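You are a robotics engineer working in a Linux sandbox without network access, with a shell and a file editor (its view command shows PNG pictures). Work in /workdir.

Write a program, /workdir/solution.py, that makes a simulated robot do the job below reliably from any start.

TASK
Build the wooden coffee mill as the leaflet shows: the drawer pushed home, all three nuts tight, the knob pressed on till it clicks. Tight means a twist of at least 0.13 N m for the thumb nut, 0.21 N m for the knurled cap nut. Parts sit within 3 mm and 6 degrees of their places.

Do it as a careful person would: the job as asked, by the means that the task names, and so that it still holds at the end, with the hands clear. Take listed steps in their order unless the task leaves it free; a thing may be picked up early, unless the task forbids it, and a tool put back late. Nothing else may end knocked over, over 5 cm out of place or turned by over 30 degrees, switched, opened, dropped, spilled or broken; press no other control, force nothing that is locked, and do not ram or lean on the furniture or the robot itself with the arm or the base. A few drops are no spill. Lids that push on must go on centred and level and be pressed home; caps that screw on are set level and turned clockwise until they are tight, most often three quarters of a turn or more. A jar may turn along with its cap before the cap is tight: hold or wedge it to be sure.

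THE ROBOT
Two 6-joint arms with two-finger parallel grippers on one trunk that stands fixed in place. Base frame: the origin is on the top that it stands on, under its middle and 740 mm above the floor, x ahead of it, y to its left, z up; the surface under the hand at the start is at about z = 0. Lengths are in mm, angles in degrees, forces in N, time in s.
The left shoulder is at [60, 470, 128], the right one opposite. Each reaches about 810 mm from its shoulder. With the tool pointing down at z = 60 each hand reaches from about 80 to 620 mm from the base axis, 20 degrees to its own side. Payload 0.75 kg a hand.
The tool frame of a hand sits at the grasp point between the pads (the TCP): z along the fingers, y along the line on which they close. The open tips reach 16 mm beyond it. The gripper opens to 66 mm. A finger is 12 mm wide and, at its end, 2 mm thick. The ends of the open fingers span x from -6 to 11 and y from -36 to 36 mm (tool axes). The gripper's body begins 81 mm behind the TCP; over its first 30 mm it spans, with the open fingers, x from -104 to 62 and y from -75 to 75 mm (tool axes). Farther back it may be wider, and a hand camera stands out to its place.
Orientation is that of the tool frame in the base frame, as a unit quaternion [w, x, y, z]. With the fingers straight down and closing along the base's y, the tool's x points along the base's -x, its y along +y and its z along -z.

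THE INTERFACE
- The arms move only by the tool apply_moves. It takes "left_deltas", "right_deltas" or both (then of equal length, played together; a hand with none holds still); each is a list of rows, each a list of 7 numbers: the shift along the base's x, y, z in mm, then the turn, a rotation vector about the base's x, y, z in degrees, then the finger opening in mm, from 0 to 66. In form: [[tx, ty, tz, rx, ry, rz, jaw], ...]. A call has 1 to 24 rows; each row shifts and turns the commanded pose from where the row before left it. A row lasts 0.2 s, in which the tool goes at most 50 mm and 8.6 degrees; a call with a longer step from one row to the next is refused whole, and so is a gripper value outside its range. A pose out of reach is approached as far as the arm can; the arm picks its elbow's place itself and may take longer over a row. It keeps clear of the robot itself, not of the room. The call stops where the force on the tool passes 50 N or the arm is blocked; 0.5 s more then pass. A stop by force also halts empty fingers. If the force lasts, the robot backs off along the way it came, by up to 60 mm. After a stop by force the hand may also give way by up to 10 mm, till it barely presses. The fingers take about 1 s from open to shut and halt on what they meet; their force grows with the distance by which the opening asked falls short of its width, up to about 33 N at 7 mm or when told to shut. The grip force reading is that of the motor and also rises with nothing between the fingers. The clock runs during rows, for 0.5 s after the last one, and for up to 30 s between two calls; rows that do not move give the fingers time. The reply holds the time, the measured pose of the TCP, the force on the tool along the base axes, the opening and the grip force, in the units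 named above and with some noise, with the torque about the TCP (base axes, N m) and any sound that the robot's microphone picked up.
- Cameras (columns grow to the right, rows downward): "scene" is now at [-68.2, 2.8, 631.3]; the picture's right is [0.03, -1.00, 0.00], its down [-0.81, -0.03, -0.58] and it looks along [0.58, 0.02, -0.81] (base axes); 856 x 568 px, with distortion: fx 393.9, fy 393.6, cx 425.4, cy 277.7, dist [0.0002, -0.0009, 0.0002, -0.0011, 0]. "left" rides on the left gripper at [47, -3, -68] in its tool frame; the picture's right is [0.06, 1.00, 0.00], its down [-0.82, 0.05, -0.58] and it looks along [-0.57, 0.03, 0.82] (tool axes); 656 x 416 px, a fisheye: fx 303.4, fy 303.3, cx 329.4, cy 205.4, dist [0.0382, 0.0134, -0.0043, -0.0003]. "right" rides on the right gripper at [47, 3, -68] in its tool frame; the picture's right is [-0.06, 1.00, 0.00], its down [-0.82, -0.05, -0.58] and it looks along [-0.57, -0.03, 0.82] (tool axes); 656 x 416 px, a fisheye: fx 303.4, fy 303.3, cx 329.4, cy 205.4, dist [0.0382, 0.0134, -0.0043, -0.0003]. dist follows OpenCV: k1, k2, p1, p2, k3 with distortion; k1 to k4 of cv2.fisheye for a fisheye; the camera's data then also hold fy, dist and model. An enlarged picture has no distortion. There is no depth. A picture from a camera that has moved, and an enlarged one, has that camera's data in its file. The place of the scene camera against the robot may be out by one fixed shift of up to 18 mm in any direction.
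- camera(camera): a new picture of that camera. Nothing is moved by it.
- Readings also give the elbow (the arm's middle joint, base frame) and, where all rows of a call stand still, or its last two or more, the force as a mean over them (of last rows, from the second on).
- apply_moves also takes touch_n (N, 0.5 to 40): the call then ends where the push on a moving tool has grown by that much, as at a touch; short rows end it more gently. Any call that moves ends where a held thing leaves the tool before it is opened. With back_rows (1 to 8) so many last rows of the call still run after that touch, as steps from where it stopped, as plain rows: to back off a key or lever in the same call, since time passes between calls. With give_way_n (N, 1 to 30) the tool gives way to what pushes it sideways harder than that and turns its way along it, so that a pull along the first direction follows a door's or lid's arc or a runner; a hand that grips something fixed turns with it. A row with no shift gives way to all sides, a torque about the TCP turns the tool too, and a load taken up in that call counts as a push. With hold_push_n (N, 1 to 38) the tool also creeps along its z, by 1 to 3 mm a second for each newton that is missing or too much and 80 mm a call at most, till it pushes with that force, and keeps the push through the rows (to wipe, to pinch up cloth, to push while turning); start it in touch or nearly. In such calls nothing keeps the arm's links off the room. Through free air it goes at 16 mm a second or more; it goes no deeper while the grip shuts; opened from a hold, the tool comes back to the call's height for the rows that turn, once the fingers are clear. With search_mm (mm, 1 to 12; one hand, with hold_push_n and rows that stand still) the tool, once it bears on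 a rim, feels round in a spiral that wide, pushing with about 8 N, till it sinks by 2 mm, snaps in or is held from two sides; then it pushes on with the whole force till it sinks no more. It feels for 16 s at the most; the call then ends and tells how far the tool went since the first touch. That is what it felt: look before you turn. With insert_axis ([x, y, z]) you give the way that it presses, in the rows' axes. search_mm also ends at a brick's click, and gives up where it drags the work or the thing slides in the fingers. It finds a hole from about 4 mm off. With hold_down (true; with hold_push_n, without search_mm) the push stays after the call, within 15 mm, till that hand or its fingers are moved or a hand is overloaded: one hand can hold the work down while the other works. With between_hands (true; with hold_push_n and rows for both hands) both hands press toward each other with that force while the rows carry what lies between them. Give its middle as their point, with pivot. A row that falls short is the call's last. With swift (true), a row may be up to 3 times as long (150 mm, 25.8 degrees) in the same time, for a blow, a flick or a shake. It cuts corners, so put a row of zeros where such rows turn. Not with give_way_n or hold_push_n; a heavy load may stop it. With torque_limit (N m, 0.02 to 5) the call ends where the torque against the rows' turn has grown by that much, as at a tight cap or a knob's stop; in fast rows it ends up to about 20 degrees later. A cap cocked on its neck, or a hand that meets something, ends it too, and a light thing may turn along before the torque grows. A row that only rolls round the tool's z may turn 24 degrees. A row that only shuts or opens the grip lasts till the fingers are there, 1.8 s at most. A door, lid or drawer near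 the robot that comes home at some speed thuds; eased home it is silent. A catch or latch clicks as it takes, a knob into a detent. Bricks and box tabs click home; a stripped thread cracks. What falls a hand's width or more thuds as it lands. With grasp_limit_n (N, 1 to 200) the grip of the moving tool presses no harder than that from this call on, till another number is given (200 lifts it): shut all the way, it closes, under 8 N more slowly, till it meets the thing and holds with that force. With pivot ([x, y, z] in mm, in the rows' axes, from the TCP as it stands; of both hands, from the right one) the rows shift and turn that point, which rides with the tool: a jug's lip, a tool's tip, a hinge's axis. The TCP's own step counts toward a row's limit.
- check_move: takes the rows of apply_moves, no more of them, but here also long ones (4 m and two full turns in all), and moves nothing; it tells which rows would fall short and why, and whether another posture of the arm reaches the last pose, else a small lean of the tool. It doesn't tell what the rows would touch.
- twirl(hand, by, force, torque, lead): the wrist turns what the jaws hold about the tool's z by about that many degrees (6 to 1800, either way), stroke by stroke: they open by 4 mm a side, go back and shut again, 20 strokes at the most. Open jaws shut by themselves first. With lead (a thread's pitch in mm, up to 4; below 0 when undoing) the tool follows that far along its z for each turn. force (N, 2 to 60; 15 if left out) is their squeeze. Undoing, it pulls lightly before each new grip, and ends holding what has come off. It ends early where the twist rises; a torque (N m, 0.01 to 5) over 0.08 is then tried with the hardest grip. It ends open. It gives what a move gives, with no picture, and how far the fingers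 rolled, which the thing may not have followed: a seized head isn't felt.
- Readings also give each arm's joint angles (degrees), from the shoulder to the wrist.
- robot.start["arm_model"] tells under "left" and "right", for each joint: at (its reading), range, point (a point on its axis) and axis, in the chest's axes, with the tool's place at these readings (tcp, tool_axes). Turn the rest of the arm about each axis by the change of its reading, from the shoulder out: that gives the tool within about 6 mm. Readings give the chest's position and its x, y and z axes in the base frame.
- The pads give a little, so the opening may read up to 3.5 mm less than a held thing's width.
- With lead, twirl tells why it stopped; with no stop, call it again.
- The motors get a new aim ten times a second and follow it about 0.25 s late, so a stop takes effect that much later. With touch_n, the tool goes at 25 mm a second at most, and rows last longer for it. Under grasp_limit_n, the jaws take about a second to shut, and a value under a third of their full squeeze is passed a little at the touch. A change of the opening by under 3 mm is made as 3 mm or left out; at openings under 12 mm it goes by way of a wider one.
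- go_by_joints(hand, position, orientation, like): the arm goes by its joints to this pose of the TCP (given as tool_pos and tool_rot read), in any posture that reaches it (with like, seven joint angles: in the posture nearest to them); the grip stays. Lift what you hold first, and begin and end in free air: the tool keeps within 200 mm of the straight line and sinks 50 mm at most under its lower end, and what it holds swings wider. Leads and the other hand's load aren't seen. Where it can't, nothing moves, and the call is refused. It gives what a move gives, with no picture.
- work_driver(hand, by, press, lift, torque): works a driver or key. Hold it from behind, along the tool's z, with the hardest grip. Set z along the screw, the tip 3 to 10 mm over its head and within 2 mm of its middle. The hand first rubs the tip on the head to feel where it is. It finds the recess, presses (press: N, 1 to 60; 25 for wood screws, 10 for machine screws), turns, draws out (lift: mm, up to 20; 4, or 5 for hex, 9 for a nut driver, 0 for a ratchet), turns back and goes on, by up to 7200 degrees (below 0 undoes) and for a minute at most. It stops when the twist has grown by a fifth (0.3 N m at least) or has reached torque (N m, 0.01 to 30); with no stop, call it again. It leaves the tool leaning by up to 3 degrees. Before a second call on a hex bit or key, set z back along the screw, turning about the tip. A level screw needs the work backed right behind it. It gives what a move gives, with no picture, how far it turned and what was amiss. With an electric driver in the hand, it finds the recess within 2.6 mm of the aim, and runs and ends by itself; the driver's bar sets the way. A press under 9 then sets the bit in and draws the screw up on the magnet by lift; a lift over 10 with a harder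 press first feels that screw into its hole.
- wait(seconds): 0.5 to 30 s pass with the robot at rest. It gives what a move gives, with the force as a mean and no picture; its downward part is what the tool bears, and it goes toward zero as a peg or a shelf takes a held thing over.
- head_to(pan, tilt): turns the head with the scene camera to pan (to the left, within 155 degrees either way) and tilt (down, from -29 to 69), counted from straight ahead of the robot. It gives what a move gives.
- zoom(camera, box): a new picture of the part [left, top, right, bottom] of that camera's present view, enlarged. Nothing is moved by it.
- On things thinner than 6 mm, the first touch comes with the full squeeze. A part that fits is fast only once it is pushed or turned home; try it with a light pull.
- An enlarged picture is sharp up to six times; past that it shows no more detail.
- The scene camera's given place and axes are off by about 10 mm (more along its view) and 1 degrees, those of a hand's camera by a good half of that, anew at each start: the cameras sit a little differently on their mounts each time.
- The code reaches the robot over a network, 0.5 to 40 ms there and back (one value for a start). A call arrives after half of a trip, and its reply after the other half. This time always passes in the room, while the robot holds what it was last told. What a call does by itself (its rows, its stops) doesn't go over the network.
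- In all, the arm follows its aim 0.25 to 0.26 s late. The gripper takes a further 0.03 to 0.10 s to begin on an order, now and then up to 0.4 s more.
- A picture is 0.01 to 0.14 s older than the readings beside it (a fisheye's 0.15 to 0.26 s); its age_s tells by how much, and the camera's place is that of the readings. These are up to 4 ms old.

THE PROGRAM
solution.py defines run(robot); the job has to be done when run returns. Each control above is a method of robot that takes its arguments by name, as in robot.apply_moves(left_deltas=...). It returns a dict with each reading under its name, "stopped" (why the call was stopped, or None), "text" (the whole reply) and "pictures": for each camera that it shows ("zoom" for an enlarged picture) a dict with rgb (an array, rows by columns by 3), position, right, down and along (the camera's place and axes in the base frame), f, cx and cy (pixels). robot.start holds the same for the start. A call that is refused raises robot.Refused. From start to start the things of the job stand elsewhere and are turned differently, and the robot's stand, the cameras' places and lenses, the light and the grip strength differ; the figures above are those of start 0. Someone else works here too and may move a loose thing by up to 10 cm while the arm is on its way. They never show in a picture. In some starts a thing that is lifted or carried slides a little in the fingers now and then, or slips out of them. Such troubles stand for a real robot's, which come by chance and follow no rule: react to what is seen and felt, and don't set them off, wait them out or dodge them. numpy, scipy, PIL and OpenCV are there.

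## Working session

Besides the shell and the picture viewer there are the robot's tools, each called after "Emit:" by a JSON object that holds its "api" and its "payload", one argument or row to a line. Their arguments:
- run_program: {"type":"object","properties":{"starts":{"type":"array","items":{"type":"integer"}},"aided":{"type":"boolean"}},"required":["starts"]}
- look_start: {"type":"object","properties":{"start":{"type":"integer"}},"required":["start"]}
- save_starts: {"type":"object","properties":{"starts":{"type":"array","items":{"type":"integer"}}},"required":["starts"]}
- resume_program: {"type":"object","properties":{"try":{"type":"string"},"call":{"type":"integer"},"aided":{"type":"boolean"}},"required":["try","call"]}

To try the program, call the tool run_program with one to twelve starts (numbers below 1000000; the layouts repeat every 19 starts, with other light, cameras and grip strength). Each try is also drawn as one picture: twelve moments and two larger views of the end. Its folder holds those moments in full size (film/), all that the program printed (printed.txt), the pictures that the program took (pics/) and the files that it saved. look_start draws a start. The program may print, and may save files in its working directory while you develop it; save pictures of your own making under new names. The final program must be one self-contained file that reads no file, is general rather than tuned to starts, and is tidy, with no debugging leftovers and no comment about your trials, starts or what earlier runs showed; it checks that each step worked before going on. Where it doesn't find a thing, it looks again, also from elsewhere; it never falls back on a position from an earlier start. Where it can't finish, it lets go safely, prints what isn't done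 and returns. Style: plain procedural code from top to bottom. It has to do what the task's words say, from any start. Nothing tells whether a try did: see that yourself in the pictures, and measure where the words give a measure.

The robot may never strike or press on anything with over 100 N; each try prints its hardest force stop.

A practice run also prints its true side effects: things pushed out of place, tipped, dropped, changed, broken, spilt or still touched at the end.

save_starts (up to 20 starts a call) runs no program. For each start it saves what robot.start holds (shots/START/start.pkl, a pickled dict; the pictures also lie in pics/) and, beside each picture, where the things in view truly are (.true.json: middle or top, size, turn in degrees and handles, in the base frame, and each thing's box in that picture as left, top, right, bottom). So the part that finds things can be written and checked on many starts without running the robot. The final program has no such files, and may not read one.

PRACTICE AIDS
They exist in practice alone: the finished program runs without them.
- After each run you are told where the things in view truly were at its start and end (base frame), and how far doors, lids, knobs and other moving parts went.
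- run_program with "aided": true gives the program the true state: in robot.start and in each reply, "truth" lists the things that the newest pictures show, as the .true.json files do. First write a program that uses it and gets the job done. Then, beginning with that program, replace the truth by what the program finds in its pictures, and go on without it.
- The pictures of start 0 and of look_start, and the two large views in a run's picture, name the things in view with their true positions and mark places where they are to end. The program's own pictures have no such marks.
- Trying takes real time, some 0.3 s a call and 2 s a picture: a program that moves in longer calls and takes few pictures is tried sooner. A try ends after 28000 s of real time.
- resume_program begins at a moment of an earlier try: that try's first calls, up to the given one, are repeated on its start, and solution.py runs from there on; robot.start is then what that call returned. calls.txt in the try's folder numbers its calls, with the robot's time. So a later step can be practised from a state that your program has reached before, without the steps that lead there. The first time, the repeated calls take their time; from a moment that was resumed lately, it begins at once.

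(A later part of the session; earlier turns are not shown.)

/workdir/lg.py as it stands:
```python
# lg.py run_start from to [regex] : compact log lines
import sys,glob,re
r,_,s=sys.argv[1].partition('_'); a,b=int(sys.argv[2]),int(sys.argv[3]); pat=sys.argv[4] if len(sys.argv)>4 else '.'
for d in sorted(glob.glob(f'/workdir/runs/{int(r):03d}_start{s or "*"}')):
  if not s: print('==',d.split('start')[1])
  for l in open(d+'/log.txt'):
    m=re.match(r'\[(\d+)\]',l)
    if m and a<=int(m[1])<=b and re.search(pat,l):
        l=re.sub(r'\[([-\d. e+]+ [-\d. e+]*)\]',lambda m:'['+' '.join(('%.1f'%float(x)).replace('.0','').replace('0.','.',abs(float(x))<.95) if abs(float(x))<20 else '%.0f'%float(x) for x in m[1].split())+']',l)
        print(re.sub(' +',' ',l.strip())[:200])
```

Emit:
{"api": "run_program", "payload": {
  "starts": [19,21,22,26,27,31,32,24,20,23,25,28],
  "aided": true
}}

```text
start 19: the program ran to its end; ended at 1530 s after 951 calls; force stops 0; side effects: none; picture: runs/035_start19/film.png
truly, at the start (base frame, mm): mill case middle [362.0, -84.0, 78.0], turned 114.0 degrees; burr shaft middle [281.0, 112.0, 56.0], turned 138.0 degrees; ring burr middle [194.0, 269.0, 9.0], turned 91.0 degrees; mill hopper middle [511.0, 220.0, 25.0], turned -118.0 degrees; bearing bridge middle [380.0, 194.0, 5.0], turned 107.0 degrees; nylon collar middle [343.0, -358.0, 6.0], turned -111.0 degrees; notched wheel middle [197.0, 53.0, 4.0], turned 173.0 degrees; mill crank middle [176.0, -228.0, 12.0], turned 77.0 degrees; mill drawer middle [504.0, -402.0, 20.0], turned -108.0 degrees; thumb nut middle [388.0, 295.0, 6.0], turned 55.0 degrees; thumb nut middle [515.0, -85.0, 6.0], turned -132.0 degrees; knurled cap nut middle [487.0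, -142.0, 9.0], turned 137.0 degrees; crank knob middle [273.0, 50.0, 14.0], turned 156.0 degrees; shaft block middle [452.0, 60.0, 8.0], turned -92.0 degrees; leaflet middle [660.0, -91.0, 132.0], turned -93.0 degrees
truly, at the end (base frame, mm): mill case middle [150.0, -57.0, 78.0], turned 86.0 degrees; burr shaft middle [150.0, -57.0, 136.0], turned 142.0 degrees; ring burr middle [150.0, -57.0, 97.0], turned 87.0 degrees; mill hopper middle [150.0, -58.0, 105.0], turned 61.0 degrees; bearing bridge middle [150.0, -57.0, 141.0], turned 87.0 degrees; nylon collar middle [150.0, -57.0, 152.0], turned -61.0 degrees; notched wheel middle [150.0, -57.0, 163.0], turned -104.0 degrees; mill crank middle [116.0, -36.0, 181.0], turned 149.0 degrees; thumb nut middle [147.0, -107.0, 152.0], turned 39.0 degrees; thumb nut middle [153.0, -7.0, 152.0], turned 39.0 degrees; knurled cap nut middle [149.0, -57.0, 191.0], turned -96.0 degrees; crank knob middle [81.0, -15.0, 196.0], turned 133.0 degrees
[88] survey off: ['leaflet 9', 'drawer 9', 'hopper 7', 'thumb nut 1 7', 'thumb nut 2 6'] case [-0.53 -4.33 -0.83] 395 s
[951] real time 2837 {'apply_moves': (627, 1941), 'go_by_joints': (41, 83), 'zoom': (180, 204), 'camera': (99, 101), 'head_to': (4, 4)} began 13:40:44

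start 21: the program ran to its end; ended at 1415 s after 909 calls; force stops 0; side effects: none; picture: runs/035_start21/film.png
truly, at the start (base frame, mm): mill case middle [353.0, 4.0, 73.0], turned -104.0 degrees; burr shaft middle [165.0, 131.0, 50.0], turned -166.0 degrees; ring burr middle [410.0, 223.0, 4.0], turned 71.0 degrees; mill hopper middle [357.0, 414.0, 20.0], turned 90.0 degrees; bearing bridge middle [154.0, -39.0, 0.0], turned 97.0 degrees; nylon collar middle [210.0, 58.0, 1.0], turned -100.0 degrees; notched wheel middle [513.0, 77.0, -1.0], turned -146.0 degrees; mill crank middle [339.0, -300.0, 7.0], turned 158.0 degrees; mill drawer middle [103.0, -203.0, 15.0], turned -112.0 degrees; thumb nut middle [534.0, 230.0, 1.0], turned 40.0 degrees; thumb nut middle [348.0, 243.0, 1.0], turned -163.0 degrees; knurled cap nut middle [534.0, -91.0, 4.0], turned -149.0 degrees; crank knob middle [231.0, -362.0, 9.0], turned -105.0 degrees; shaft block middle [431.0, 149.0, 3.0], turned -88.0 degrees; leaflet middle [671.0, 9.0, 127.0], turned -89.0 degrees
truly, at the end (base frame, mm): mill case middle [300.0, 101.0, 73.0], turned -5.0 degrees; burr shaft middle [300.0, 100.0, 131.0], turned 166.0 degrees; ring burr middle [300.0, 101.0, 92.0], turned -3.0 degrees; mill hopper middle [300.0, 101.0, 100.0], turned 137.0 degrees; bearing bridge middle [300.0, 100.0, 136.0], turned 175.0 degrees; nylon collar middle [300.0, 100.0, 147.0], turned -44.0 degrees; notched wheel middle [300.0, 100.0, 158.0], turned 172.0 degrees; mill crank middle [323.0, 133.0, 176.0], turned 55.0 degrees; mill drawer middle [299.0, 77.0, 27.0], turned -5.0 degrees; thumb nut middle [350.0, 97.0, 147.0], turned 171.0 degrees; thumb nut middle [250.0,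 105.0, 147.0], turned -85.0 degrees; knurled cap nut middle [300.0, 100.0, 186.0], turned -48.0 degrees; crank knob middle [346.0, 166.0, 192.0], turned 25.0 degrees; shaft block middle [431.0, 149.0, 3.0], turned -88.0 degrees
[74] survey off: ['leaflet 7'] case [-0.93  1.14  0.43] 321 s
[909] real time 2579 {'go_by_joints': (47, 81), 'camera': (93, 90), 'head_to': (4, 4), 'zoom': (163, 175), 'apply_moves': (602, 1769)} began 13:41:00

start 22: the program ran to its end; ended at 1585 s after 972 calls; force stops 0; side effects: none; picture: runs/035_start22/film.png
truly, at the start (base frame, mm): mill case middle [258.0, 25.0, 74.0], turned -90.0 degrees; burr shaft middle [417.0, 13.0, 52.0], turned 77.0 degrees; ring burr middle [237.0, 299.0, 5.0], turned -114.0 degrees; mill hopper middle [137.0, 293.0, 21.0], turned 180.0 degrees; bearing bridge middle [79.0, 187.0, 1.0], turned 23.0 degrees; nylon collar middle [334.0, -123.0, 2.0], turned -49.0 degrees; notched wheel middle [107.0, 61.0, 0.0], turned 146.0 degrees; mill crank middle [257.0, -133.0, 8.0], turned 82.0 degrees; mill drawer middle [71.0, -280.0, 16.0], turned -117.0 degrees; thumb nut middle [335.0, 352.0, 2.0], turned -8.0 degrees; thumb nut middle [448.0, 93.0, 2.0], turned 152.0 degrees; knurled cap nut middle [81.0, -39.0, 5.0], turned -59.0 degrees; crank knob middle [121.0, -104.0, 10.0], turned 164.0 degrees; shaft block middle [346.0, 171.0, 4.0], turned -80.0 degrees; leaflet middle [596.0, 80.0, 128.0], turned -83.0 degrees
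truly, at the end (base frame, mm): mill case middle [234.0, 56.0, 74.0], turned -3.0 degrees; burr shaft middle [234.0, 56.0, 132.0], turned 50.0 degrees; ring burr middle [234.0, 56.0, 93.0], turned -179.0 degrees; mill hopper middle [233.0, 56.0, 101.0], turned -48.0 degrees; bearing bridge middle [234.0, 56.0, 137.0], turned 177.0 degrees; nylon collar middle [234.0, 56.0, 148.0], turned -33.0 degrees; notched wheel middle [234.0, 56.0, 159.0], turned 145.0 degrees; mill crank middle [255.0, 91.0, 177.0], turned 59.0 degrees; mill drawer middle [232.0, 32.0, 28.0], turned -3.0 degrees; thumb nut middle [184.0, 58.0, 148.0], turned 42.0 degrees; thumb nut middle [284.0, 54.0, 148.0], turned -112.0 degrees; knurled cap nut middle [234.0, 57.0, 187.0], turned 53.0 degrees; crank knob middle [276.0, 125.0, 192.0], turned 51.0 degrees; shaft block middle [346.0, 171.0, 4.0], turned -80.0 degrees
[75] survey off: ['leaflet 11'] case [-2.15 -0.96  0.36] 308 s
[86] Trying again, as the crank slipped from the fingers.
[97] Trying again, as the crank is not where it was.
[972] real time 2755 {'go_by_joints': (52, 82), 'zoom': (176, 185), 'camera': (99, 95), 'apply_moves': (639, 1847), 'head_to': (6, 6)} began 13:41:11

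start 26: the program ran to its end; ended at 570 s after 289 calls; force stops 0; side effects: none; picture: runs/035_start26/film.png
truly, at the start (base frame, mm): mill case middle [350.0, -44.0, 71.0], turned -98.0 degrees; burr shaft middle [391.0, 167.0, 49.0], turned -159.0 degrees; ring burr middle [432.0, 455.0, 3.0], turned 6.0 degrees; mill hopper middle [427.0, 353.0, 18.0], turned 29.0 degrees; bearing bridge middle [94.0, 228.0, -2.0], turned 80.0 degrees; nylon collar middle [242.0, 44.0, 0.0], turned -44.0 degrees; notched wheel middle [162.0, 77.0, -2.0], turned 102.0 degrees; mill crank middle [341.0, -186.0, 6.0], turned 12.0 degrees; mill drawer middle [158.0, -294.0, 13.0], turned 102.0 degrees; thumb nut middle [488.0, 238.0, 0.0], turned 30.0 degrees; thumb nut middle [610.0, 177.0, 0.0], turned -162.0 degrees; knurled cap nut middle [130.0, -22.0, 3.0], turned 128.0 degrees; crank knob middle [291.0, 166.0, 7.0], turned 106.0 degrees; shaft block middle [459.0, 145.0, 1.0], turned -94.0 degrees; leaflet middle [637.0, -112.0, 126.0], turned -104.0 degrees
truly, at the end (base frame, mm): mill case middle [262.0, -58.0, 71.0], turned -71.0 degrees; burr shaft middle [262.0, -58.0, 130.0], turned 169.0 degrees; ring burr middle [432.0, 455.0, 3.0], turned 6.0 degrees; mill hopper middle [427.0, 353.0, 18.0], turned 29.0 degrees; bearing bridge middle [94.0, 228.0, -2.0], turned 80.0 degrees; nylon collar middle [242.0, 44.0, 0.0], turned -44.0 degrees; notched wheel middle [162.0, 77.0, -2.0], turned 102.0 degrees; mill crank middle [341.0, -186.0, 6.0], turned 12.0 degrees; mill drawer middle [239.0, -66.0, 25.0], turned -71.0 degrees; thumb nut middle [488.0, 238.0, 0.0], turned 30.0 degrees; thumb nut middle [610.0, 177.0, 0.0], turned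 -162.0 degrees; knurled cap nut middle [130.0, -22.0, 3.0], turned 128.0 degrees; crank knob middle [291.0, 166.0, 7.0], turned 106.0 degrees; shaft block middle [459.0, 145.0, 1.0], turned -94.0 degrees
[70] survey off: ['leaflet 9'] case [-3.99  0.46 -0.57] 308 s
[193] Trying again, as the ring is turned otherwise than it seemed.
[207] Trying again, as the ring is turned otherwise than it seemed.
[220] Trying again, as the ring is turned otherwise than it seemed.
[234] Trying again, as the ring is turned otherwise than it seemed.
[247] Trying again, as the ring is turned otherwise than it seemed.
[261] Trying again, as the ring is turned otherwise than it seemed.
[275] Trying again, as the ring is turned otherwise than it seemed.
[288] Stopped: the ring is turned otherwise than it seemed. Not done: ring, hopper, bridge, thumb nut 1, thumb nut 2, collar, wheel, crank, cap nut, knob
[289] real time 847 {'go_by_joints': (5, 4), 'camera': (23, 23), 'zoom': (86, 101), 'head_to': (4, 4), 'apply_moves': (171, 326)} began 13:41:13

start 27: the program ran to its end; ended at 1653 s after 1016 calls; force stops 0; side effects: none; picture: runs/035_start27/film.png
truly, at the start (base frame, mm): mill case middle [10.0, 131.0, 75.0], turned 93.0 degrees; burr shaft middle [-101.0, 74.0, 53.0], turned -11.0 degrees; ring burr middle [-127.0, 152.0, 7.0], turned -3.0 degrees; mill hopper middle [146.0, -295.0, 22.0], turned -1.0 degrees; bearing bridge middle [36.0, -80.0, 2.0], turned -5.0 degrees; nylon collar middle [226.0, 407.0, 4.0], turned 117.0 degrees; notched wheel middle [104.0, 28.0, 2.0], turned -3.0 degrees; mill crank middle [-63.0, 314.0, 10.0], turned 165.0 degrees; mill drawer middle [180.0, 284.0, 17.0], turned 71.0 degrees; thumb nut middle [229.0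, 45.0, 4.0], turned 56.0 degrees; thumb nut middle [185.0, -141.0, 4.0], turned 76.0 degrees; knurled cap nut middle [-168.0, 245.0, 7.0], turned 144.0 degrees; crank knob middle [124.0, 180.0, 11.0], turned 35.0 degrees
truly, at the end (base frame, mm): mill case middle [89.0, 154.0, 75.0], turned 84.0 degrees; burr shaft middle [89.0, 153.0, 133.0], turned 75.0 degrees; ring burr middle [89.0, 154.0, 95.0], turned -95.0 degrees; mill hopper middle [90.0, 154.0, 102.0], turned 41.0 degrees; bearing bridge middle [90.0, 154.0, 138.0], turned -96.0 degrees; nylon collar middle [90.0, 154.0, 150.0], turned 58.0 degrees; notched wheel middle [90.0, 154.0, 161.0], turned -22.0 degrees; mill crank middle [58.0, 177.0, 179.0], turned 143.0 degrees; mill drawer middle [113.0, 151.0, 29.0], turned 83.0 degrees; thumb nut middle [84.0, 104.0, 150.0], turned 158.0 degrees; thumb nut middle [94.0, 203.0, 150.0], turned -176.0 degrees; knurled cap nut middle [89.0, 154.0, 189.0], turned -33.0 degrees; crank knob middle [25.0, 201.0, 194.0], turned 105.0 degrees
[114] survey off: ['leaflet 22'] case [-2.15  0.1   0.72] 533 s
[227] Trying again, as the left arm finds no way.
[1016] real time 2959 {'head_to': (8, 14), 'zoom': (198, 233), 'go_by_joints': (48, 92), 'camera': (103, 102), 'apply_moves': (659, 1950)} began 13:40:59

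start 31: the program ran to its end; ended at 1439 s after 920 calls; force stops 0; side effects: none; picture: runs/035_start31/film.png
truly, at the start (base frame, mm): mill case middle [255.0, 41.0, 77.0], turned -100.0 degrees; burr shaft middle [376.0, 171.0, 55.0], turned 175.0 degrees; ring burr middle [93.0, 135.0, 9.0], turned -148.0 degrees; mill hopper middle [270.0, 284.0, 24.0], turned 121.0 degrees; bearing bridge middle [155.0, 230.0, 4.0], turned -94.0 degrees; nylon collar middle [395.0, 102.0, 6.0], turned -12.0 degrees; notched wheel middle [404.0, 5.0, 4.0], turned -167.0 degrees; mill crank middle [254.0, -190.0, 12.0], turned 124.0 degrees; mill drawer middle [281.0, -327.0, 19.0], turned 104.0 degrees; thumb nut middle [7.0, 104.0, 6.0], turned -145.0 degrees; thumb nut middle [135.0, 337.0, 6.0], turned 28.0 degrees; knurled cap nut middle [56.0, 65.0, 9.0], turned -58.0 degrees; crank knob middle [413.0, -171.0, 13.0], turned 92.0 degrees; shaft block middle [314.0, 186.0, 7.0], turned -87.0 degrees; leaflet middle [538.0, 116.0, 132.0], turned -84.0 degrees
truly, at the end (base frame, mm): mill case middle [194.0, 36.0, 77.0], turned -33.0 degrees; burr shaft middle [194.0, 36.0, 135.0], turned 139.0 degrees; ring burr middle [194.0, 36.0, 97.0], turned 142.0 degrees; mill hopper middle [194.0, 36.0, 104.0], turned 114.0 degrees; bearing bridge middle [194.0, 37.0, 140.0], turned -32.0 degrees; nylon collar middle [194.0, 37.0, 152.0], turned -23.0 degrees; notched wheel middle [194.0, 37.0, 163.0], turned -165.0 degrees; mill crank middle [229.0, 55.0, 180.0], turned 28.0 degrees; mill drawer middle [180.0, 15.0, 31.0], turned -34.0 degrees; thumb nut middle [152.0, 63.0, 152.0], turned -124.0 degrees; thumb nut middle [236.0, 9.0, 152.0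], turned 175.0 degrees; knurled cap nut middle [194.0, 37.0, 191.0], turned 66.0 degrees; crank knob middle [265.0, 74.0, 196.0], turned 39.0 degrees; shaft block middle [314.0, 186.0, 7.0], turned -87.0 degrees; leaflet middle [538.0, 116.0, 132.0], turned -84.0 degrees
[79] survey off: ['leaflet 8'] case [-0.95  0.19 -0.43] 344 s
[249] Trying again, as the hopper slipped from the fingers.
[920] real time 2692 {'zoom': (174, 192), 'apply_moves': (600, 1831), 'go_by_joints': (43, 95), 'camera': (98, 96), 'head_to': (5, 5)} began 13:41:13

start 32: the program ran to its end; ended at 1573 s after 1050 calls; force stops 0; side effects: none; picture: runs/035_start32/film.png
truly, at the start (base frame, mm): mill case middle [351.0, -136.0, 72.0], turned -98.0 degrees; burr shaft middle [157.0, -209.0, 49.0], turned -136.0 degrees; ring burr middle [479.0, -179.0, 3.0], turned 106.0 degrees; mill hopper middle [458.0, 65.0, 19.0], turned -11.0 degrees; bearing bridge middle [168.0, -1.0, -1.0], turned -20.0 degrees; nylon collar middle [364.0, -37.0, 0.0], turned 113.0 degrees; notched wheel middle [219.0, -76.0, -2.0], turned -93.0 degrees; mill crank middle [330.0, -311.0, 6.0], turned -166.0 degrees; mill drawer middle [253.0, -463.0, 14.0], turned 54.0 degrees; thumb nut middle [254.0, 112.0, 0.0], turned -112.0 degrees; thumb nut middle [267.0, 49.0, 0.0], turned 172.0 degrees; knurled cap nut middle [427.0, -359.0, 3.0], turned 146.0 degrees; crank knob middle [488.0, -98.0, 8.0], turned 33.0 degrees; shaft block middle [436.0, -17.0, 2.0], turned -96.0 degrees; leaflet middle [651.0, -95.0, 126.0], turned -101.0 degrees
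truly, at the end (base frame, mm): mill case middle [306.0, -139.0, 72.0], turned -118.0 degrees; burr shaft middle [307.0, -140.0, 130.0], turned 175.0 degrees; ring burr middle [306.0, -139.0, 91.0], turned 66.0 degrees; mill hopper middle [306.0, -138.0, 99.0], turned 83.0 degrees; bearing bridge middle [307.0, -139.0, 134.0], turned 62.0 degrees; nylon collar middle [307.0, -139.0, 146.0], turned 28.0 degrees; notched wheel middle [307.0, -140.0, 157.0], turned -145.0 degrees; mill crank middle [328.0, -174.0, 175.0], turned -58.0 degrees; mill drawer middle [282.0, -125.0, 26.0], turned -119.0 degrees; thumb nut middle [283.0, -183.0, 146.0], turned -48.0 degrees; thumb nut middle [330.0, -95.0, 146.0], turned -81.0 degrees; knurled cap nut middle [307.0, -140.0, 185.0], turned -37.0 degrees; crank knob middle [350.0, -208.0, 190.0], turned 41.0 degrees
[81] survey off: ['leaflet 10', 'drawer 7'] case [-4.39  0.77 -0.37] 358 s
[323] Trying again, as the ring does not go on.
[1050] real time 2828 {'camera': (105, 106), 'go_by_joints': (51, 107), 'head_to': (4, 4), 'zoom': (193, 219), 'apply_moves': (697, 1886)} began 13:40:44

start 24: the program ran to its end; ended at 1532 s after 927 calls; force stops 0; side effects: none; picture: runs/035_start24/film.png
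truly, at the start (base frame, mm): mill case middle [253.0, 22.0, 72.0], turned -92.0 degrees; burr shaft middle [385.0, -27.0, 50.0], turned -30.0 degrees; ring burr middle [180.0, 262.0, 4.0], turned -159.0 degrees; mill hopper middle [310.0, 262.0, 19.0], turned -118.0 degrees; bearing bridge middle [362.0, 335.0, -1.0], turned -12.0 degrees; nylon collar middle [107.0, -90.0, 1.0], turned 6.0 degrees; notched wheel middle [307.0, -210.0, -1.0], turned -23.0 degrees; mill crank middle [132.0, -171.0, 7.0], turned 124.0 degrees; mill drawer middle [210.0, -282.0, 14.0], turned 174.0 degrees; thumb nut middle [149.0, 347.0, 1.0], turned -84.0 degrees; thumb nut middle [349.0, 125.0, 1.0], turned 92.0 degrees; knurled cap nut middle [389.0, -350.0, 4.0], turned -66.0 degrees; crank knob middle [326.0, -313.0, 8.0], turned 160.0 degrees; shaft block middle [401.0, 99.0, 21.0], turned -101.0 degrees; leaflet middle [581.0, -139.0, 127.0], turned -106.0 degrees
truly, at the end (base frame, mm): mill case middle [209.0, 43.0, 72.0], turned -17.0 degrees; burr shaft middle [209.0, 42.0, 130.0], turned -18.0 degrees; ring burr middle [209.0, 42.0, 92.0], turned -18.0 degrees; mill hopper middle [209.0, 42.0, 99.0], turned -90.0 degrees; bearing bridge middle [209.0, 42.0, 135.0], turned -17.0 degrees; nylon collar middle [209.0, 42.0, 146.0], turned 11.0 degrees; notched wheel middle [209.0, 42.0, 157.0], turned 26.0 degrees; mill crank middle [237.0, 70.0, 175.0], turned 44.0 degrees; mill drawer middle [203.0, 19.0, 26.0], turned -17.0 degrees; thumb nut middle [257.0, 28.0, 146.0], turned 51.0 degrees; thumb nut middle [161.0, 57.0, 146.0], turned 156.0 degrees; knurled cap nut middle [209.0, 42.0, 186.0], turned 90.0 degrees; crank knob middle [266.0, 98.0, 191.0], turned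 -89.0 degrees; shaft block middle [401.0, 99.0, 21.0], turned -101.0 degrees; leaflet middle [581.0, -139.0, 127.0], turned -106.0 degrees
[75] survey off: ['leaflet 7'] case [-2.48  0.06 -0.17] 317 s
[927] real time 2732 {'camera': (95, 95), 'apply_moves': (618, 1862), 'head_to': (4, 5), 'zoom': (168, 188), 'go_by_joints': (42, 84)} began 13:41:12

start 20: the program ran to its end; ended at 1532 s after 939 calls; force stops 0; side effects: none; picture: runs/035_start20/film.png
truly, at the start (base frame, mm): mill case middle [301.0, -37.0, 73.0], turned -100.0 degrees; burr shaft middle [83.0, 108.0, 50.0], turned -167.0 degrees; ring burr middle [338.0, 248.0, 4.0], turned 170.0 degrees; mill hopper middle [478.0, 229.0, 20.0], turned -78.0 degrees; bearing bridge middle [165.0, -2.0, 0.0], turned 139.0 degrees; nylon collar middle [317.0, 94.0, 1.0], turned -74.0 degrees; notched wheel middle [156.0, -95.0, -1.0], turned 166.0 degrees; mill crank middle [259.0, -141.0, 7.0], turned -177.0 degrees; mill drawer middle [349.0, -273.0, 15.0], turned 1.0 degrees; thumb nut middle [574.0, 317.0, 1.0], turned -109.0 degrees; thumb nut middle [140.0, 198.0, 1.0], turned -82.0 degrees; knurled cap nut middle [134.0, -271.0, 4.0], turned 64.0 degrees; crank knob middle [212.0, -409.0, 9.0], turned 32.0 degrees; leaflet middle [544.0, -204.0, 127.0], turned -95.0 degrees; shaft block middle [423.0, 77.0, 3.0], turned -100.0 degrees
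truly, at the end (base frame, mm): mill case middle [195.0, -32.0, 73.0], turned -57.0 degrees; burr shaft middle [195.0, -32.0, 131.0], turned 177.0 degrees; ring burr middle [195.0, -32.0, 92.0], turned 123.0 degrees; mill hopper middle [195.0, -32.0, 100.0], turned 30.0 degrees; bearing bridge middle [195.0, -32.0, 135.0], turned 123.0 degrees; nylon collar middle [195.0, -32.0, 147.0], turned -85.0 degrees; notched wheel middle [195.0, -32.0, 158.0], turned 153.0 degrees; mill crank middle [234.0, -30.0, 176.0], turned 3.0 degrees; mill drawer middle [175.0, -45.0, 27.0], turned -57.0 degrees; thumb nut middle [222.0, -74.0, 147.0], turned 163.0 degrees; thumb nut middle [168.0, 11.0, 147.0], turned 57.0 degrees; knurled cap nut middle [195.0, -32.0, 186.0], turned -168.0 degrees; crank knob middle [275.0, -28.0, 192.0], turned 2.0 degrees; leaflet middle [544.0, -204.0, 127.0], turned -95.0 degrees
[105] survey off: ['leaflet 8'] case [-0.38  0.16 -0.15] 536 s
[939] real time 2904 {'zoom': (200, 232), 'camera': (97, 98), 'head_to': (5, 6), 'go_by_joints': (42, 87), 'apply_moves': (595, 1904)} began 13:40:42

start 23: the program ran to its end; ended at 1519 s after 928 calls; force stops 0; side effects: none; picture: runs/035_start23/film.png
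truly, at the start (base frame, mm): mill case middle [283.0, 98.0, 70.0], turned -109.0 degrees; burr shaft middle [378.0, -143.0, 48.0], turned 95.0 degrees; ring burr middle [350.0, 287.0, 2.0], turned -151.0 degrees; mill hopper middle [502.0, 252.0, 17.0], turned 163.0 degrees; bearing bridge middle [88.0, 93.0, -3.0], turned -30.0 degrees; nylon collar middle [143.0, -343.0, -1.0], turned -37.0 degrees; notched wheel middle [94.0, -219.0, -3.0], turned -13.0 degrees; mill crank middle [316.0, -104.0, 5.0], turned 66.0 degrees; mill drawer middle [459.0, -283.0, 12.0], turned 57.0 degrees; thumb nut middle [512.0, 99.0, -1.0], turned -123.0 degrees; thumb nut middle [267.0, 303.0, -1.0], turned 131.0 degrees; knurled cap nut middle [330.0, -296.0, 2.0], turned -113.0 degrees; crank knob middle [156.0, -136.0, 6.0], turned 92.0 degrees; shaft block middle [443.0, 166.0, 0.0], turned -97.0 degrees; leaflet middle [657.0, 39.0, 125.0], turned -97.0 degrees
truly, at the end (base frame, mm): mill case middle [179.0, -43.0, 70.0], turned -59.0 degrees; burr shaft middle [179.0, -43.0, 128.0], turned 112.0 degrees; ring burr middle [179.0, -43.0, 90.0], turned 122.0 degrees; mill hopper middle [179.0, -43.0, 97.0], turned -107.0 degrees; bearing bridge middle [178.0, -43.0, 133.0], turned -59.0 degrees; nylon collar middle [179.0, -43.0, 144.0], turned 12.0 degrees; notched wheel middle [179.0, -43.0, 155.0], turned -15.0 degrees; mill crank middle [218.0, -43.0, 173.0], turned 0.0 degrees; mill drawer middle [158.0, -56.0, 24.0], turned -59.0 degrees; thumb nut middle [205.0, -86.0, 144.0], turned -33.0 degrees; thumb nut middle [153.0, 0.0, 144.0], turned -140.0 degrees; knurled cap nut middle [179.0, -43.0, 184.0], turned 87.0 degrees; crank knob middle [259.0, -43.0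, 189.0], turned -128.0 degrees; shaft block middle [443.0, 166.0, 0.0], turned -97.0 degrees
[74] survey off: [] case [ 2.16 -0.82  0.18] 310 s
[319] Trying again, as the bridge is not where it was.
[475] Trying again, as the thumb nut 2 is not where it was.
[928] real time 2743 {'camera': (99, 105), 'zoom': (170, 186), 'apply_moves': (611, 1873), 'head_to': (6, 6), 'go_by_joints': (42, 86)} began 13:41:01

start 25: the program ran to its end; ended at 1554 s after 988 calls; force stops 0; side effects: none; picture: runs/035_start25/film.png
truly, at the start (base frame, mm): mill case middle [310.0, 79.0, 74.0], turned -99.0 degrees; burr shaft middle [451.0, 13.0, 52.0], turned -21.0 degrees; ring burr middle [465.0, 257.0, 6.0], turned 146.0 degrees; mill hopper middle [439.0, 436.0, 21.0], turned -38.0 degrees; bearing bridge middle [209.0, 417.0, 1.0], turned -120.0 degrees; nylon collar middle [142.0, 247.0, 3.0], turned 34.0 degrees; notched wheel middle [409.0, -205.0, 1.0], turned -142.0 degrees; mill crank middle [118.0, -15.0, 9.0], turned 60.0 degrees; mill drawer middle [178.0, -325.0, 16.0], turned -65.0 degrees; thumb nut middle [226.0, 178.0, 3.0], turned 0.0 degrees; thumb nut middle [273.0, 261.0, 3.0], turned 9.0 degrees; knurled cap nut middle [394.0, -39.0, 6.0], turned 120.0 degrees; crank knob middle [319.0, -74.0, 10.0], turned 148.0 degrees; shaft block middle [401.0, 189.0, 4.0], turned -104.0 degrees; leaflet middle [607.0, 56.0, 129.0], turned -103.0 degrees
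truly, at the end (base frame, mm): mill case middle [307.0, 97.0, 74.0], turned -38.0 degrees; burr shaft middle [306.0, 97.0, 132.0], turned -38.0 degrees; ring burr middle [307.0, 97.0, 94.0], turned 141.0 degrees; mill hopper middle [306.0, 97.0, 101.0], turned 15.0 degrees; bearing bridge middle [306.0, 98.0, 137.0], turned 141.0 degrees; nylon collar middle [307.0, 98.0, 148.0], turned 37.0 degrees; notched wheel middle [307.0, 98.0, 159.0], turned -15.0 degrees; mill crank middle [343.0, 113.0, 177.0], turned 23.0 degrees; mill drawer middle [292.0, 78.0, 28.0], turned -38.0 degrees; thumb nut middle [346.0, 66.0, 148.0], turned -148.0 degrees; thumb nut middle [267.0, 128.0, 148.0], turned 89.0 degrees; knurled cap nut middle [307.0, 98.0, 188.0], turned -63.0 degrees; crank knob middle [380.0, 128.0, 193.0], turned 38.0 degrees; shaft block middle [401.0, 189.0, 4.0], turned -104.0 degrees
[75] survey off: ['case 8', 'leaflet 14', 'drawer 9', 'hopper 8', 'crank 7', 'wheel 8', 'collar 7', 'thumb nut 1 7', 'thumb nut 2 7', 'knob 9', 'shaft 9', 'block 9', 'cap nut 8'] case [-7.33 -2.04 -0.57] 300 s
[135] Trying again, as the fingers do not get round the drawer.
[988] real time 2717 {'camera': (101, 94), 'head_to': (4, 5), 'apply_moves': (660, 1845), 'go_by_joints': (47, 86), 'zoom': (176, 190)} began 13:40:42

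start 28: the program ran to its end; ended at 1594 s after 989 calls; force stops 0; side effects: none; picture: runs/035_start28/film.png
truly, at the start (base frame, mm): mill case middle [392.0, 51.0, 76.0], turned 171.0 degrees; burr shaft middle [208.0, 332.0, 53.0], turned -87.0 degrees; ring burr middle [314.0, 450.0, 7.0], turned -11.0 degrees; mill hopper middle [353.0, 314.0, 23.0], turned 166.0 degrees; bearing bridge middle [257.0, 227.0, 3.0], turned 170.0 degrees; nylon collar middle [146.0, 106.0, 4.0], turned 67.0 degrees; notched wheel middle [452.0, -217.0, 2.0], turned 36.0 degrees; mill crank middle [229.0, 81.0, 10.0], turned -35.0 degrees; mill drawer middle [71.0, -265.0, 18.0], turned 170.0 degrees; thumb nut middle [291.0, 518.0, 4.0], turned 13.0 degrees; thumb nut middle [73.0, 132.0, 4.0], turned 102.0 degrees; knurled cap nut middle [292.0, -216.0, 7.0], turned 141.0 degrees; crank knob middle [339.0, -67.0, 12.0], turned -97.0 degrees; leaflet middle [607.0, 37.0, 130.0], turned -90.0 degrees; shaft block middle [387.0, 188.0, 25.0], turned -89.0 degrees
truly, at the end (base frame, mm): mill case middle [179.0, -40.0, 76.0], turned 82.0 degrees; burr shaft middle [179.0, -40.0, 134.0], turned -106.0 degrees; ring burr middle [179.0, -40.0, 95.0], turned -99.0 degrees; mill hopper middle [179.0, -41.0, 103.0], turned -88.0 degrees; bearing bridge middle [179.0, -40.0, 139.0], turned 82.0 degrees; nylon collar middle [179.0, -40.0, 150.0], turned 61.0 degrees; notched wheel middle [179.0, -40.0, 161.0], turned 114.0 degrees; mill crank middle [148.0, -16.0, 179.0], turned 142.0 degrees; thumb nut middle [186.0, 10.0, 150.0], turned 44.0 degrees; thumb nut middle [173.0, -90.0, 150.0], turned -82.0 degrees; knurled cap nut middle [179.0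, -40.0, 189.0], turned -126.0 degrees; crank knob middle [116.0, 9.0, 195.0], turned 159.0 degrees; shaft block middle [387.0, 188.0, 25.0], turned -89.0 degrees
[80] survey off: ['leaflet 7', 'thumb nut 2 6'] case [-1.66  4.3   0.18] 333 s
[227] Trying again, as the drawer is not home.
[639] Trying again, as the collar is not where it was.
[989] real time 2751 {'head_to': (13, 24), 'zoom': (167, 178), 'apply_moves': (659, 1876), 'camera': (103, 103), 'go_by_joints': (47, 96)} began 13:40:56
```

```bash
cd /workdir && du -sh runs/035_start19/* | sort -h | tail -4; python3 lg.py 35_26 180 222 | cut -c1-220; cat src/i_pick.py
```

```text
33M	runs/035_start19/cp950.pkl
33M	runs/035_start19/cp951.pkl
43M	runs/035_start19/log.pkl
146M	runs/035_start19/pics
[180] move left 6 cmd [-2.5 9.5 42] got [-2.5 6.8 31] at [255 -50 201] F [1.8 -3.1 -5.9] gap 21.1
[181] move left 20 cmd [61 521 6.5] got [66 519 27] at [321 468 229] F [6.4 -.6 4.3] gap 21.1
[182] move right 13 cmd [-88 363 34] got [-87 352 34] at [234 -118 263] F [-2.1 -6.5 -3] gap 65.9
[184] fit mix share 0.37 moved [.8 -.3 -1.1 -.5 .1 .2] 0.3s
[184] SEAT shaft 0.42 [.1 -.6 .4 .2 -0 .8]
[184] CHECKPOINT shaft resume at 182 310.5
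[185] move right 13 cmd [85 -364 -39] got [86 -351 -34] at [320 -469 229] F [7.3 -.4 2.8] gap 65.9
[186] move left 7 cmd [86 11.4 -151] got [85 11.6 -147] at [406 480 81] F [1.8 1 4.9] gap 21.1
[187] move left 3 cmd [0 0 0] got [-.1 .1 -.3] at [406 480 81] F [1.7 -.1 4.9] gap 65.9
[188] fit ring share 0.41 moved [.9 -.6 1.1 -0 -0 0] 0.3s
[188] lugs -1.5 3.7
[189] move left 21 cmd [64 -169 73] got [60 -167 68] at [466 313 149] F [-11.3 6.7 -1.9] gap 65.9
[190] fit ring share 0.57 moved [-1.2 -.1 -.6 -.3 -.4 .5] 0.4s
[190] lugs -51.0 1.1
[190] ===== ring 5.733378059761559 left pitch 30.0
[192] move left 30 cmd [-55 172 -71] got [-52 172 -72] at [414 485 77] F [9 3.6 -3.2] gap 59.9
[193] fit ring share 0.39 moved [1.2 -.3 .5 .6 .2 -.3] 0.5s
[193] lugs 36.0 1.7
[193] PRINT Trying again, as the ring is turned otherwise than it seemed.
[193] CHECKPOINT failed resume at 192 331.8
[194] move left 13 cmd [-92 -16.2 154] got [-92 -15.7 153] at [322 470 230] F [1.2 .7 -5.8] gap 59.9
[195] move right 13 cmd [-84 361 2.9] got [-88 348 -.6] at [232 -121 229] F [-2.5 -8.3 -4.5] gap 65.9
[196] fit mix share 0.35 moved [.8 .4 -.9 -.2 -0 -0] 1.2s
[196] fit mix share 0.35 moved [.8 .4 -.9 -.2 -0 -0] 3.4s
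[197] move right 13 cmd [84 -361 -2.9] got [89 -349 .5] at [321 -470 229] F [8.1 1.3 3.6] gap 65.9
[198] move left 6 cmd [96 -13 -95] got [93 -12.8 -91] at [415 457 139] F [-8.5 1.2 -1.6] gap 59.9
[199] move left 3 cmd [0 0 0] got [.7 .1 .2] at [416 457 139] F [-8.4 .4 -2.9] gap 65.9
[200] fit ring share 0.32 moved [-.3 .5 -.5 -.2 -.1 -.9] 0.3s
[200] lugs 16.5 3.8
[201] move left 6 cmd [-10.9 25 -55] got [-9.2 23 -57] at [406 480 82] F [10.7 2.6 -.9] gap 65.9
[202] fit ring share 0.39 moved [.6 -.1 .4 0 .1 .7] 0.5s
[202] lugs -1.5 3.6
[203] move left 21 cmd [63 -169 68] got [60 -168 68] at [466 312 151] F [-13.5 9.2 -2.4] gap 65.9
[204] fit ring share 0.56 moved [-1.7 -.1 -.8 -.4 -.1 -2.6] 0.2s
[204] lugs -48.0 1.1
[204] ===== ring 6.245119820497022 left pitch 30.0
[206] move left 26 cmd [-69 160 -78] got [-64 159 -73] at [403 471 78] F [.5 1.5 5.1] gap 59.9
[207] fit ring share 0.36 moved [1.5 -0 .7 .4 .2 -10.6] 1.2s
[207] lugs 61.5 2.6
[207] PRINT Trying again, as the ring is turned otherwise than it seemed.
[207] CHECKPOINT failed resume at 206 363.2
[208] move left 10 cmd [-79 -3.5 160] got [-81 -2.3 151] at [322 469 229] F [3.4 .7 -5.2] gap 59.9
[209] move right 13 cmd [-83 361 1.9] got [-90 348 -.7] at [230 -122 229] F [-3.7 -8.2 -2.3] gap 65.9
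[210] fit mix share 0.35 moved [.1 -.7 -1.1 -.3 -.1 .1] 2.0s
[210] fit mix share 0.35 moved [.1 -.7 -1.1 -.3 -.1 .1] 3.7s
[211] move right 13 cmd [83 -361 -1.9] got [88 -347 -.6] at [318 -469 228] F [6 .3 2.9] gap 65.9
[212] move left 6 cmd [96 -13.6 -95] got [92 -11.5 -91] at [414 458 138] F [-8.4 .9 -1] gap 59.9
[213] move left 3 cmd [0 0 0] got [1.1 -1.3 -.1] at [415 456 138] F [-9 .3 -2.8] gap 65.9
[214] fit ring share 0.34 moved [-.6 .1 -.1 0 -.3 -0] 1.0s
[214] lugs 0.0 3.8
[215] move left 6 cmd [-11.1 25 -54] got [-8.1 24 -57] at [407 480 81] F [9.8 2.5 -.9] gap 65.9
[216] fit ring share 0.42 moved [1 .3 .3 .1 .1 0] 0.3s
[216] lugs 0.0 3.7
[217] move left 21 cmd [63 -169 68] got [59 -168 70] at [466 312 151] F [-13.2 7.1 -2.5] gap 65.9
[218] fit ring share 0.58 moved [-1.6 .1 -.6 -.4 -.2 -.2] 0.2s
[218] lugs -51.0 1.2
[218] relay ring 8.475745900280321 6.259050188210095 ['left'] [285 345 0] 0.0
[219] move left 11 cmd [-36 145 -62] got [-32 146 -68] at [434 457 83] F [10.3 .1 -1.2] gap 59.9
[220] fit ring share 0.41 moved [.7 -.1 .2 .2 0 .6] 0.3s
[220] lugs 67.5 1.8
[220] PRINT Trying again, as the ring is turned otherwise than it seemed.
[220] CHECKPOINT failed resume at 219 394.6
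[221] move left 9 cmd [-115 13.1 139] got [-113 11.2 146] at [320 469 229] F [8.6 -.3 2.6] gap 59.9
[222] move right 13 cmd [-83 361 1.7] got [-85 345 -1.1] at [233 -124 227] F [-3.9 -7.6 -3.2] gap 65.9
# ---------------------------------------------------------------- taking things up and setting them down

FACETS = {'thumb nut': (0, 10, 20), 'cap nut': (0, 10, 20), 'wheel': (0, 12, 24)}  # yaws at which to seek the knurls


def dots_of(name):
    return carry(place_of(name), all_dots(shape_of(name)))


def turned_by_lugs(at, view):
    """The ring's pose with its lugs where the picture shows them; among all its edges they count for little."""
    body, *lugs = SHAPES['ring']
    yaws, others, scores = np.arange(-90, 90, 1.5), placed([body], at) + solids_around('ring'), []
    for T in spun(at, yaws):
        points, tangents = visible_edges(lugs, T, view, others)
        found = agreement(view, *edge_pixels(view, T, points, tangents), 0.33 * pixels_per_mm(view, at[:3, 3]))
        scores.append((found - 0.1).sum() / np.sqrt(len(points) + 40))
    say('lugs', yaws[np.argmax(scores + 0.5 * np.exp(-(yaws / 4) ** 2))], round(max(scores), 1))
    return at @ flat(0, 0, 0, yaws[np.argmax(scores + 0.5 * np.exp(-(yaws / 4) ** 2))])


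def see_on_table(hand, name, within):
    """Looks at a thing near where it is believed to be, and corrects that belief."""
    state['handled'] = name
    view = hand_view(hand, dots_of(name), within * 0.7)
    at, share = fit_near(shape_of(name), spun(place_of(name), FACETS.get(things[name]['kind'], [0])), view, within,
                         ON_TABLE, solids_around(name))
    if share < FAIR:
        raise Failed(f'the {name} is not where it was')
    note_place(name, at=turned_by_lugs(at, view) if name == 'ring' else at)


def see_lugs():
    """The ring's lugs show only from close by, and its grip depends on them."""
    for hand in lookouts(place_of('ring')[:3, 3], 170, 2, (15, 0, 30)):
        see_on_table(hand, 'ring', 20)


def see_in_hand(hand, name, view, within=5.0):
    """Corrects the belief of how a thing sits in the fingers, where it may slide or swing. False if it isn't seen."""
    tool, others, yaws = tool_now(hand), solids_around(name), FACETS.get(things[name]['kind'], [0])
    at, share = fit_near(shape_of(name), spun(place_of(name), yaws), view, within, (4, 4, 4, 4, 4, 4), others)
    if share < 0.75 * max(things[name].get('share', 0.4), 0.33):
        poses = [T for swing in range(-40, 41, 10) for out in (-5, 0, 5, 10)
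                 for T in spun(tool @ pose((0, 0, out), (0, swing, 0)) @ state['gripped'], yaws)]
        moved = fit_near(shape_of(name), poses, hand_view(hand, dots_of(name), 18), 12, (6, 4, 6, 4, 10, 4), others)
        if moved[1] > 1.15 * max(share, ENOUGH):
            at, share = moved
    if share > FAIR:
        note_place(name, held=(hand, inv(tool) @ (turned_by_lugs(at, view) if name == 'ring' else at)), share=share)
    return share > FAIR


def alike(name, at, wanted):
    """The thing's pose with that turn about its axis, among those that make no difference, nearest to the wanted."""
    turn = yaw_of(inv(at) @ wanted)
    period = PERIOD.get(things[name]['kind'])
    return at @ flat(0, 0, 0, turn - wrap(turn, period) if period else turn)


def grasp(hand, name, grip, width):
    planned, dots = place_of(name), carry(inv(grip), all_dots(shape_of(name)))
    near = np.clip(TIP[2] - dots[np.abs(dots[:, 0]) < 10, 2].min() + 11, 22, 36)  # where the tips are still clear of it
    state.update(handled=name, trying=((hand, name), planned @ grip))

    def aim(back):
        return alike(name, place_of(name), planned) @ grip @ pose(-back * Z)

    park(other(hand))
    state['jaw'][hand] = wide_for(width)
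    travel(hand, aim(HOVER))
    see_on_table(hand, name, 20)
    if size(gap(planned @ grip, aim(0))[3:]) > 15:
        raise Failed(f'the {name} is turned otherwise than it seemed')
    glide(hand, aim(near))
    see_on_table(hand, name, 5)
    if size(carry(inv(aim(0)), tool_now(hand)[:3, 3])[:2]) > 3:
        settle(hand, aim(near - 3), aim(0)[:3, 2], 2.0)
    if creep(hand, aim(0), aim(0)[:3, 2]) > 5:
        raise Failed(f'the fingers do not get round the {name}')
    set_jaw(hand, 0, grasp_limit_n=200)
    if not width - 5 < reading(hand, 'finger_gap') < width + 3:
        raise Failed(f'the fingers did not shut on the {name}')
    state['gripped'] = inv(tool_now(hand)) @ place_of(name)
    note_place(name, held=(hand, state['gripped']))
    del state['trying']


def pick(hand, name, grip, width):
    grasp(hand, name, grip, width)
    rise(hand, 25)
    see_in_hand(hand, name, hand_view(hand, dots_of(name), 6))


def let_go(hand, name, **where):
    relax(hand)
    note_place(name, **where)
    set_jaw(hand, loose_for(reading(hand, 'finger_gap') + 2))


def tool_for(name, at):
    """The pose of the tool that has the held thing at this place."""
    return at @ inv(things[name]['held'][1])


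def set_down(hand, name, at):
    travel(hand, lifted(tool_for(name, at), 25))
    creep(hand, tool_for(name, lifted(at, -2)), -Z, give=4.0)
    let_go(hand, name, at=come_to_rest(name, place_of(name)))
    back_off(hand, 40)


def slide_case(hand, grip, width, goal):
    """The case is too heavy to carry, so it is slid over the table."""
    grasp(hand, 'case', grip, width)
    level, lead, firm = np.array([1, 1, 0, 0, 0, 1]), np.zeros(6), reading(hand, 'finger_gap')
    for _ in range(20):
        start = tool_now(hand)
        step = gap(start, tool_for('case', goal)) * level
        if size(step[:3]) < 4 and abs(step[5]) < 3 or size(lead[:3]) > 70 or reading(hand, 'finger_gap') < firm - 2.5:
            break
        step /= max(1, size(step[:3]) / 25, abs(step[5]) / 15)
        glide(hand, nudge(start, step), 5.0)
        lead += step - gap(start, tool_now(hand)) * level
    at = place_of('case')
    let_go(hand, 'case', at=flat(*at[:2, 3], 0, yaw_of(at)))
    back_off(hand, 90)
    find_mill()
```

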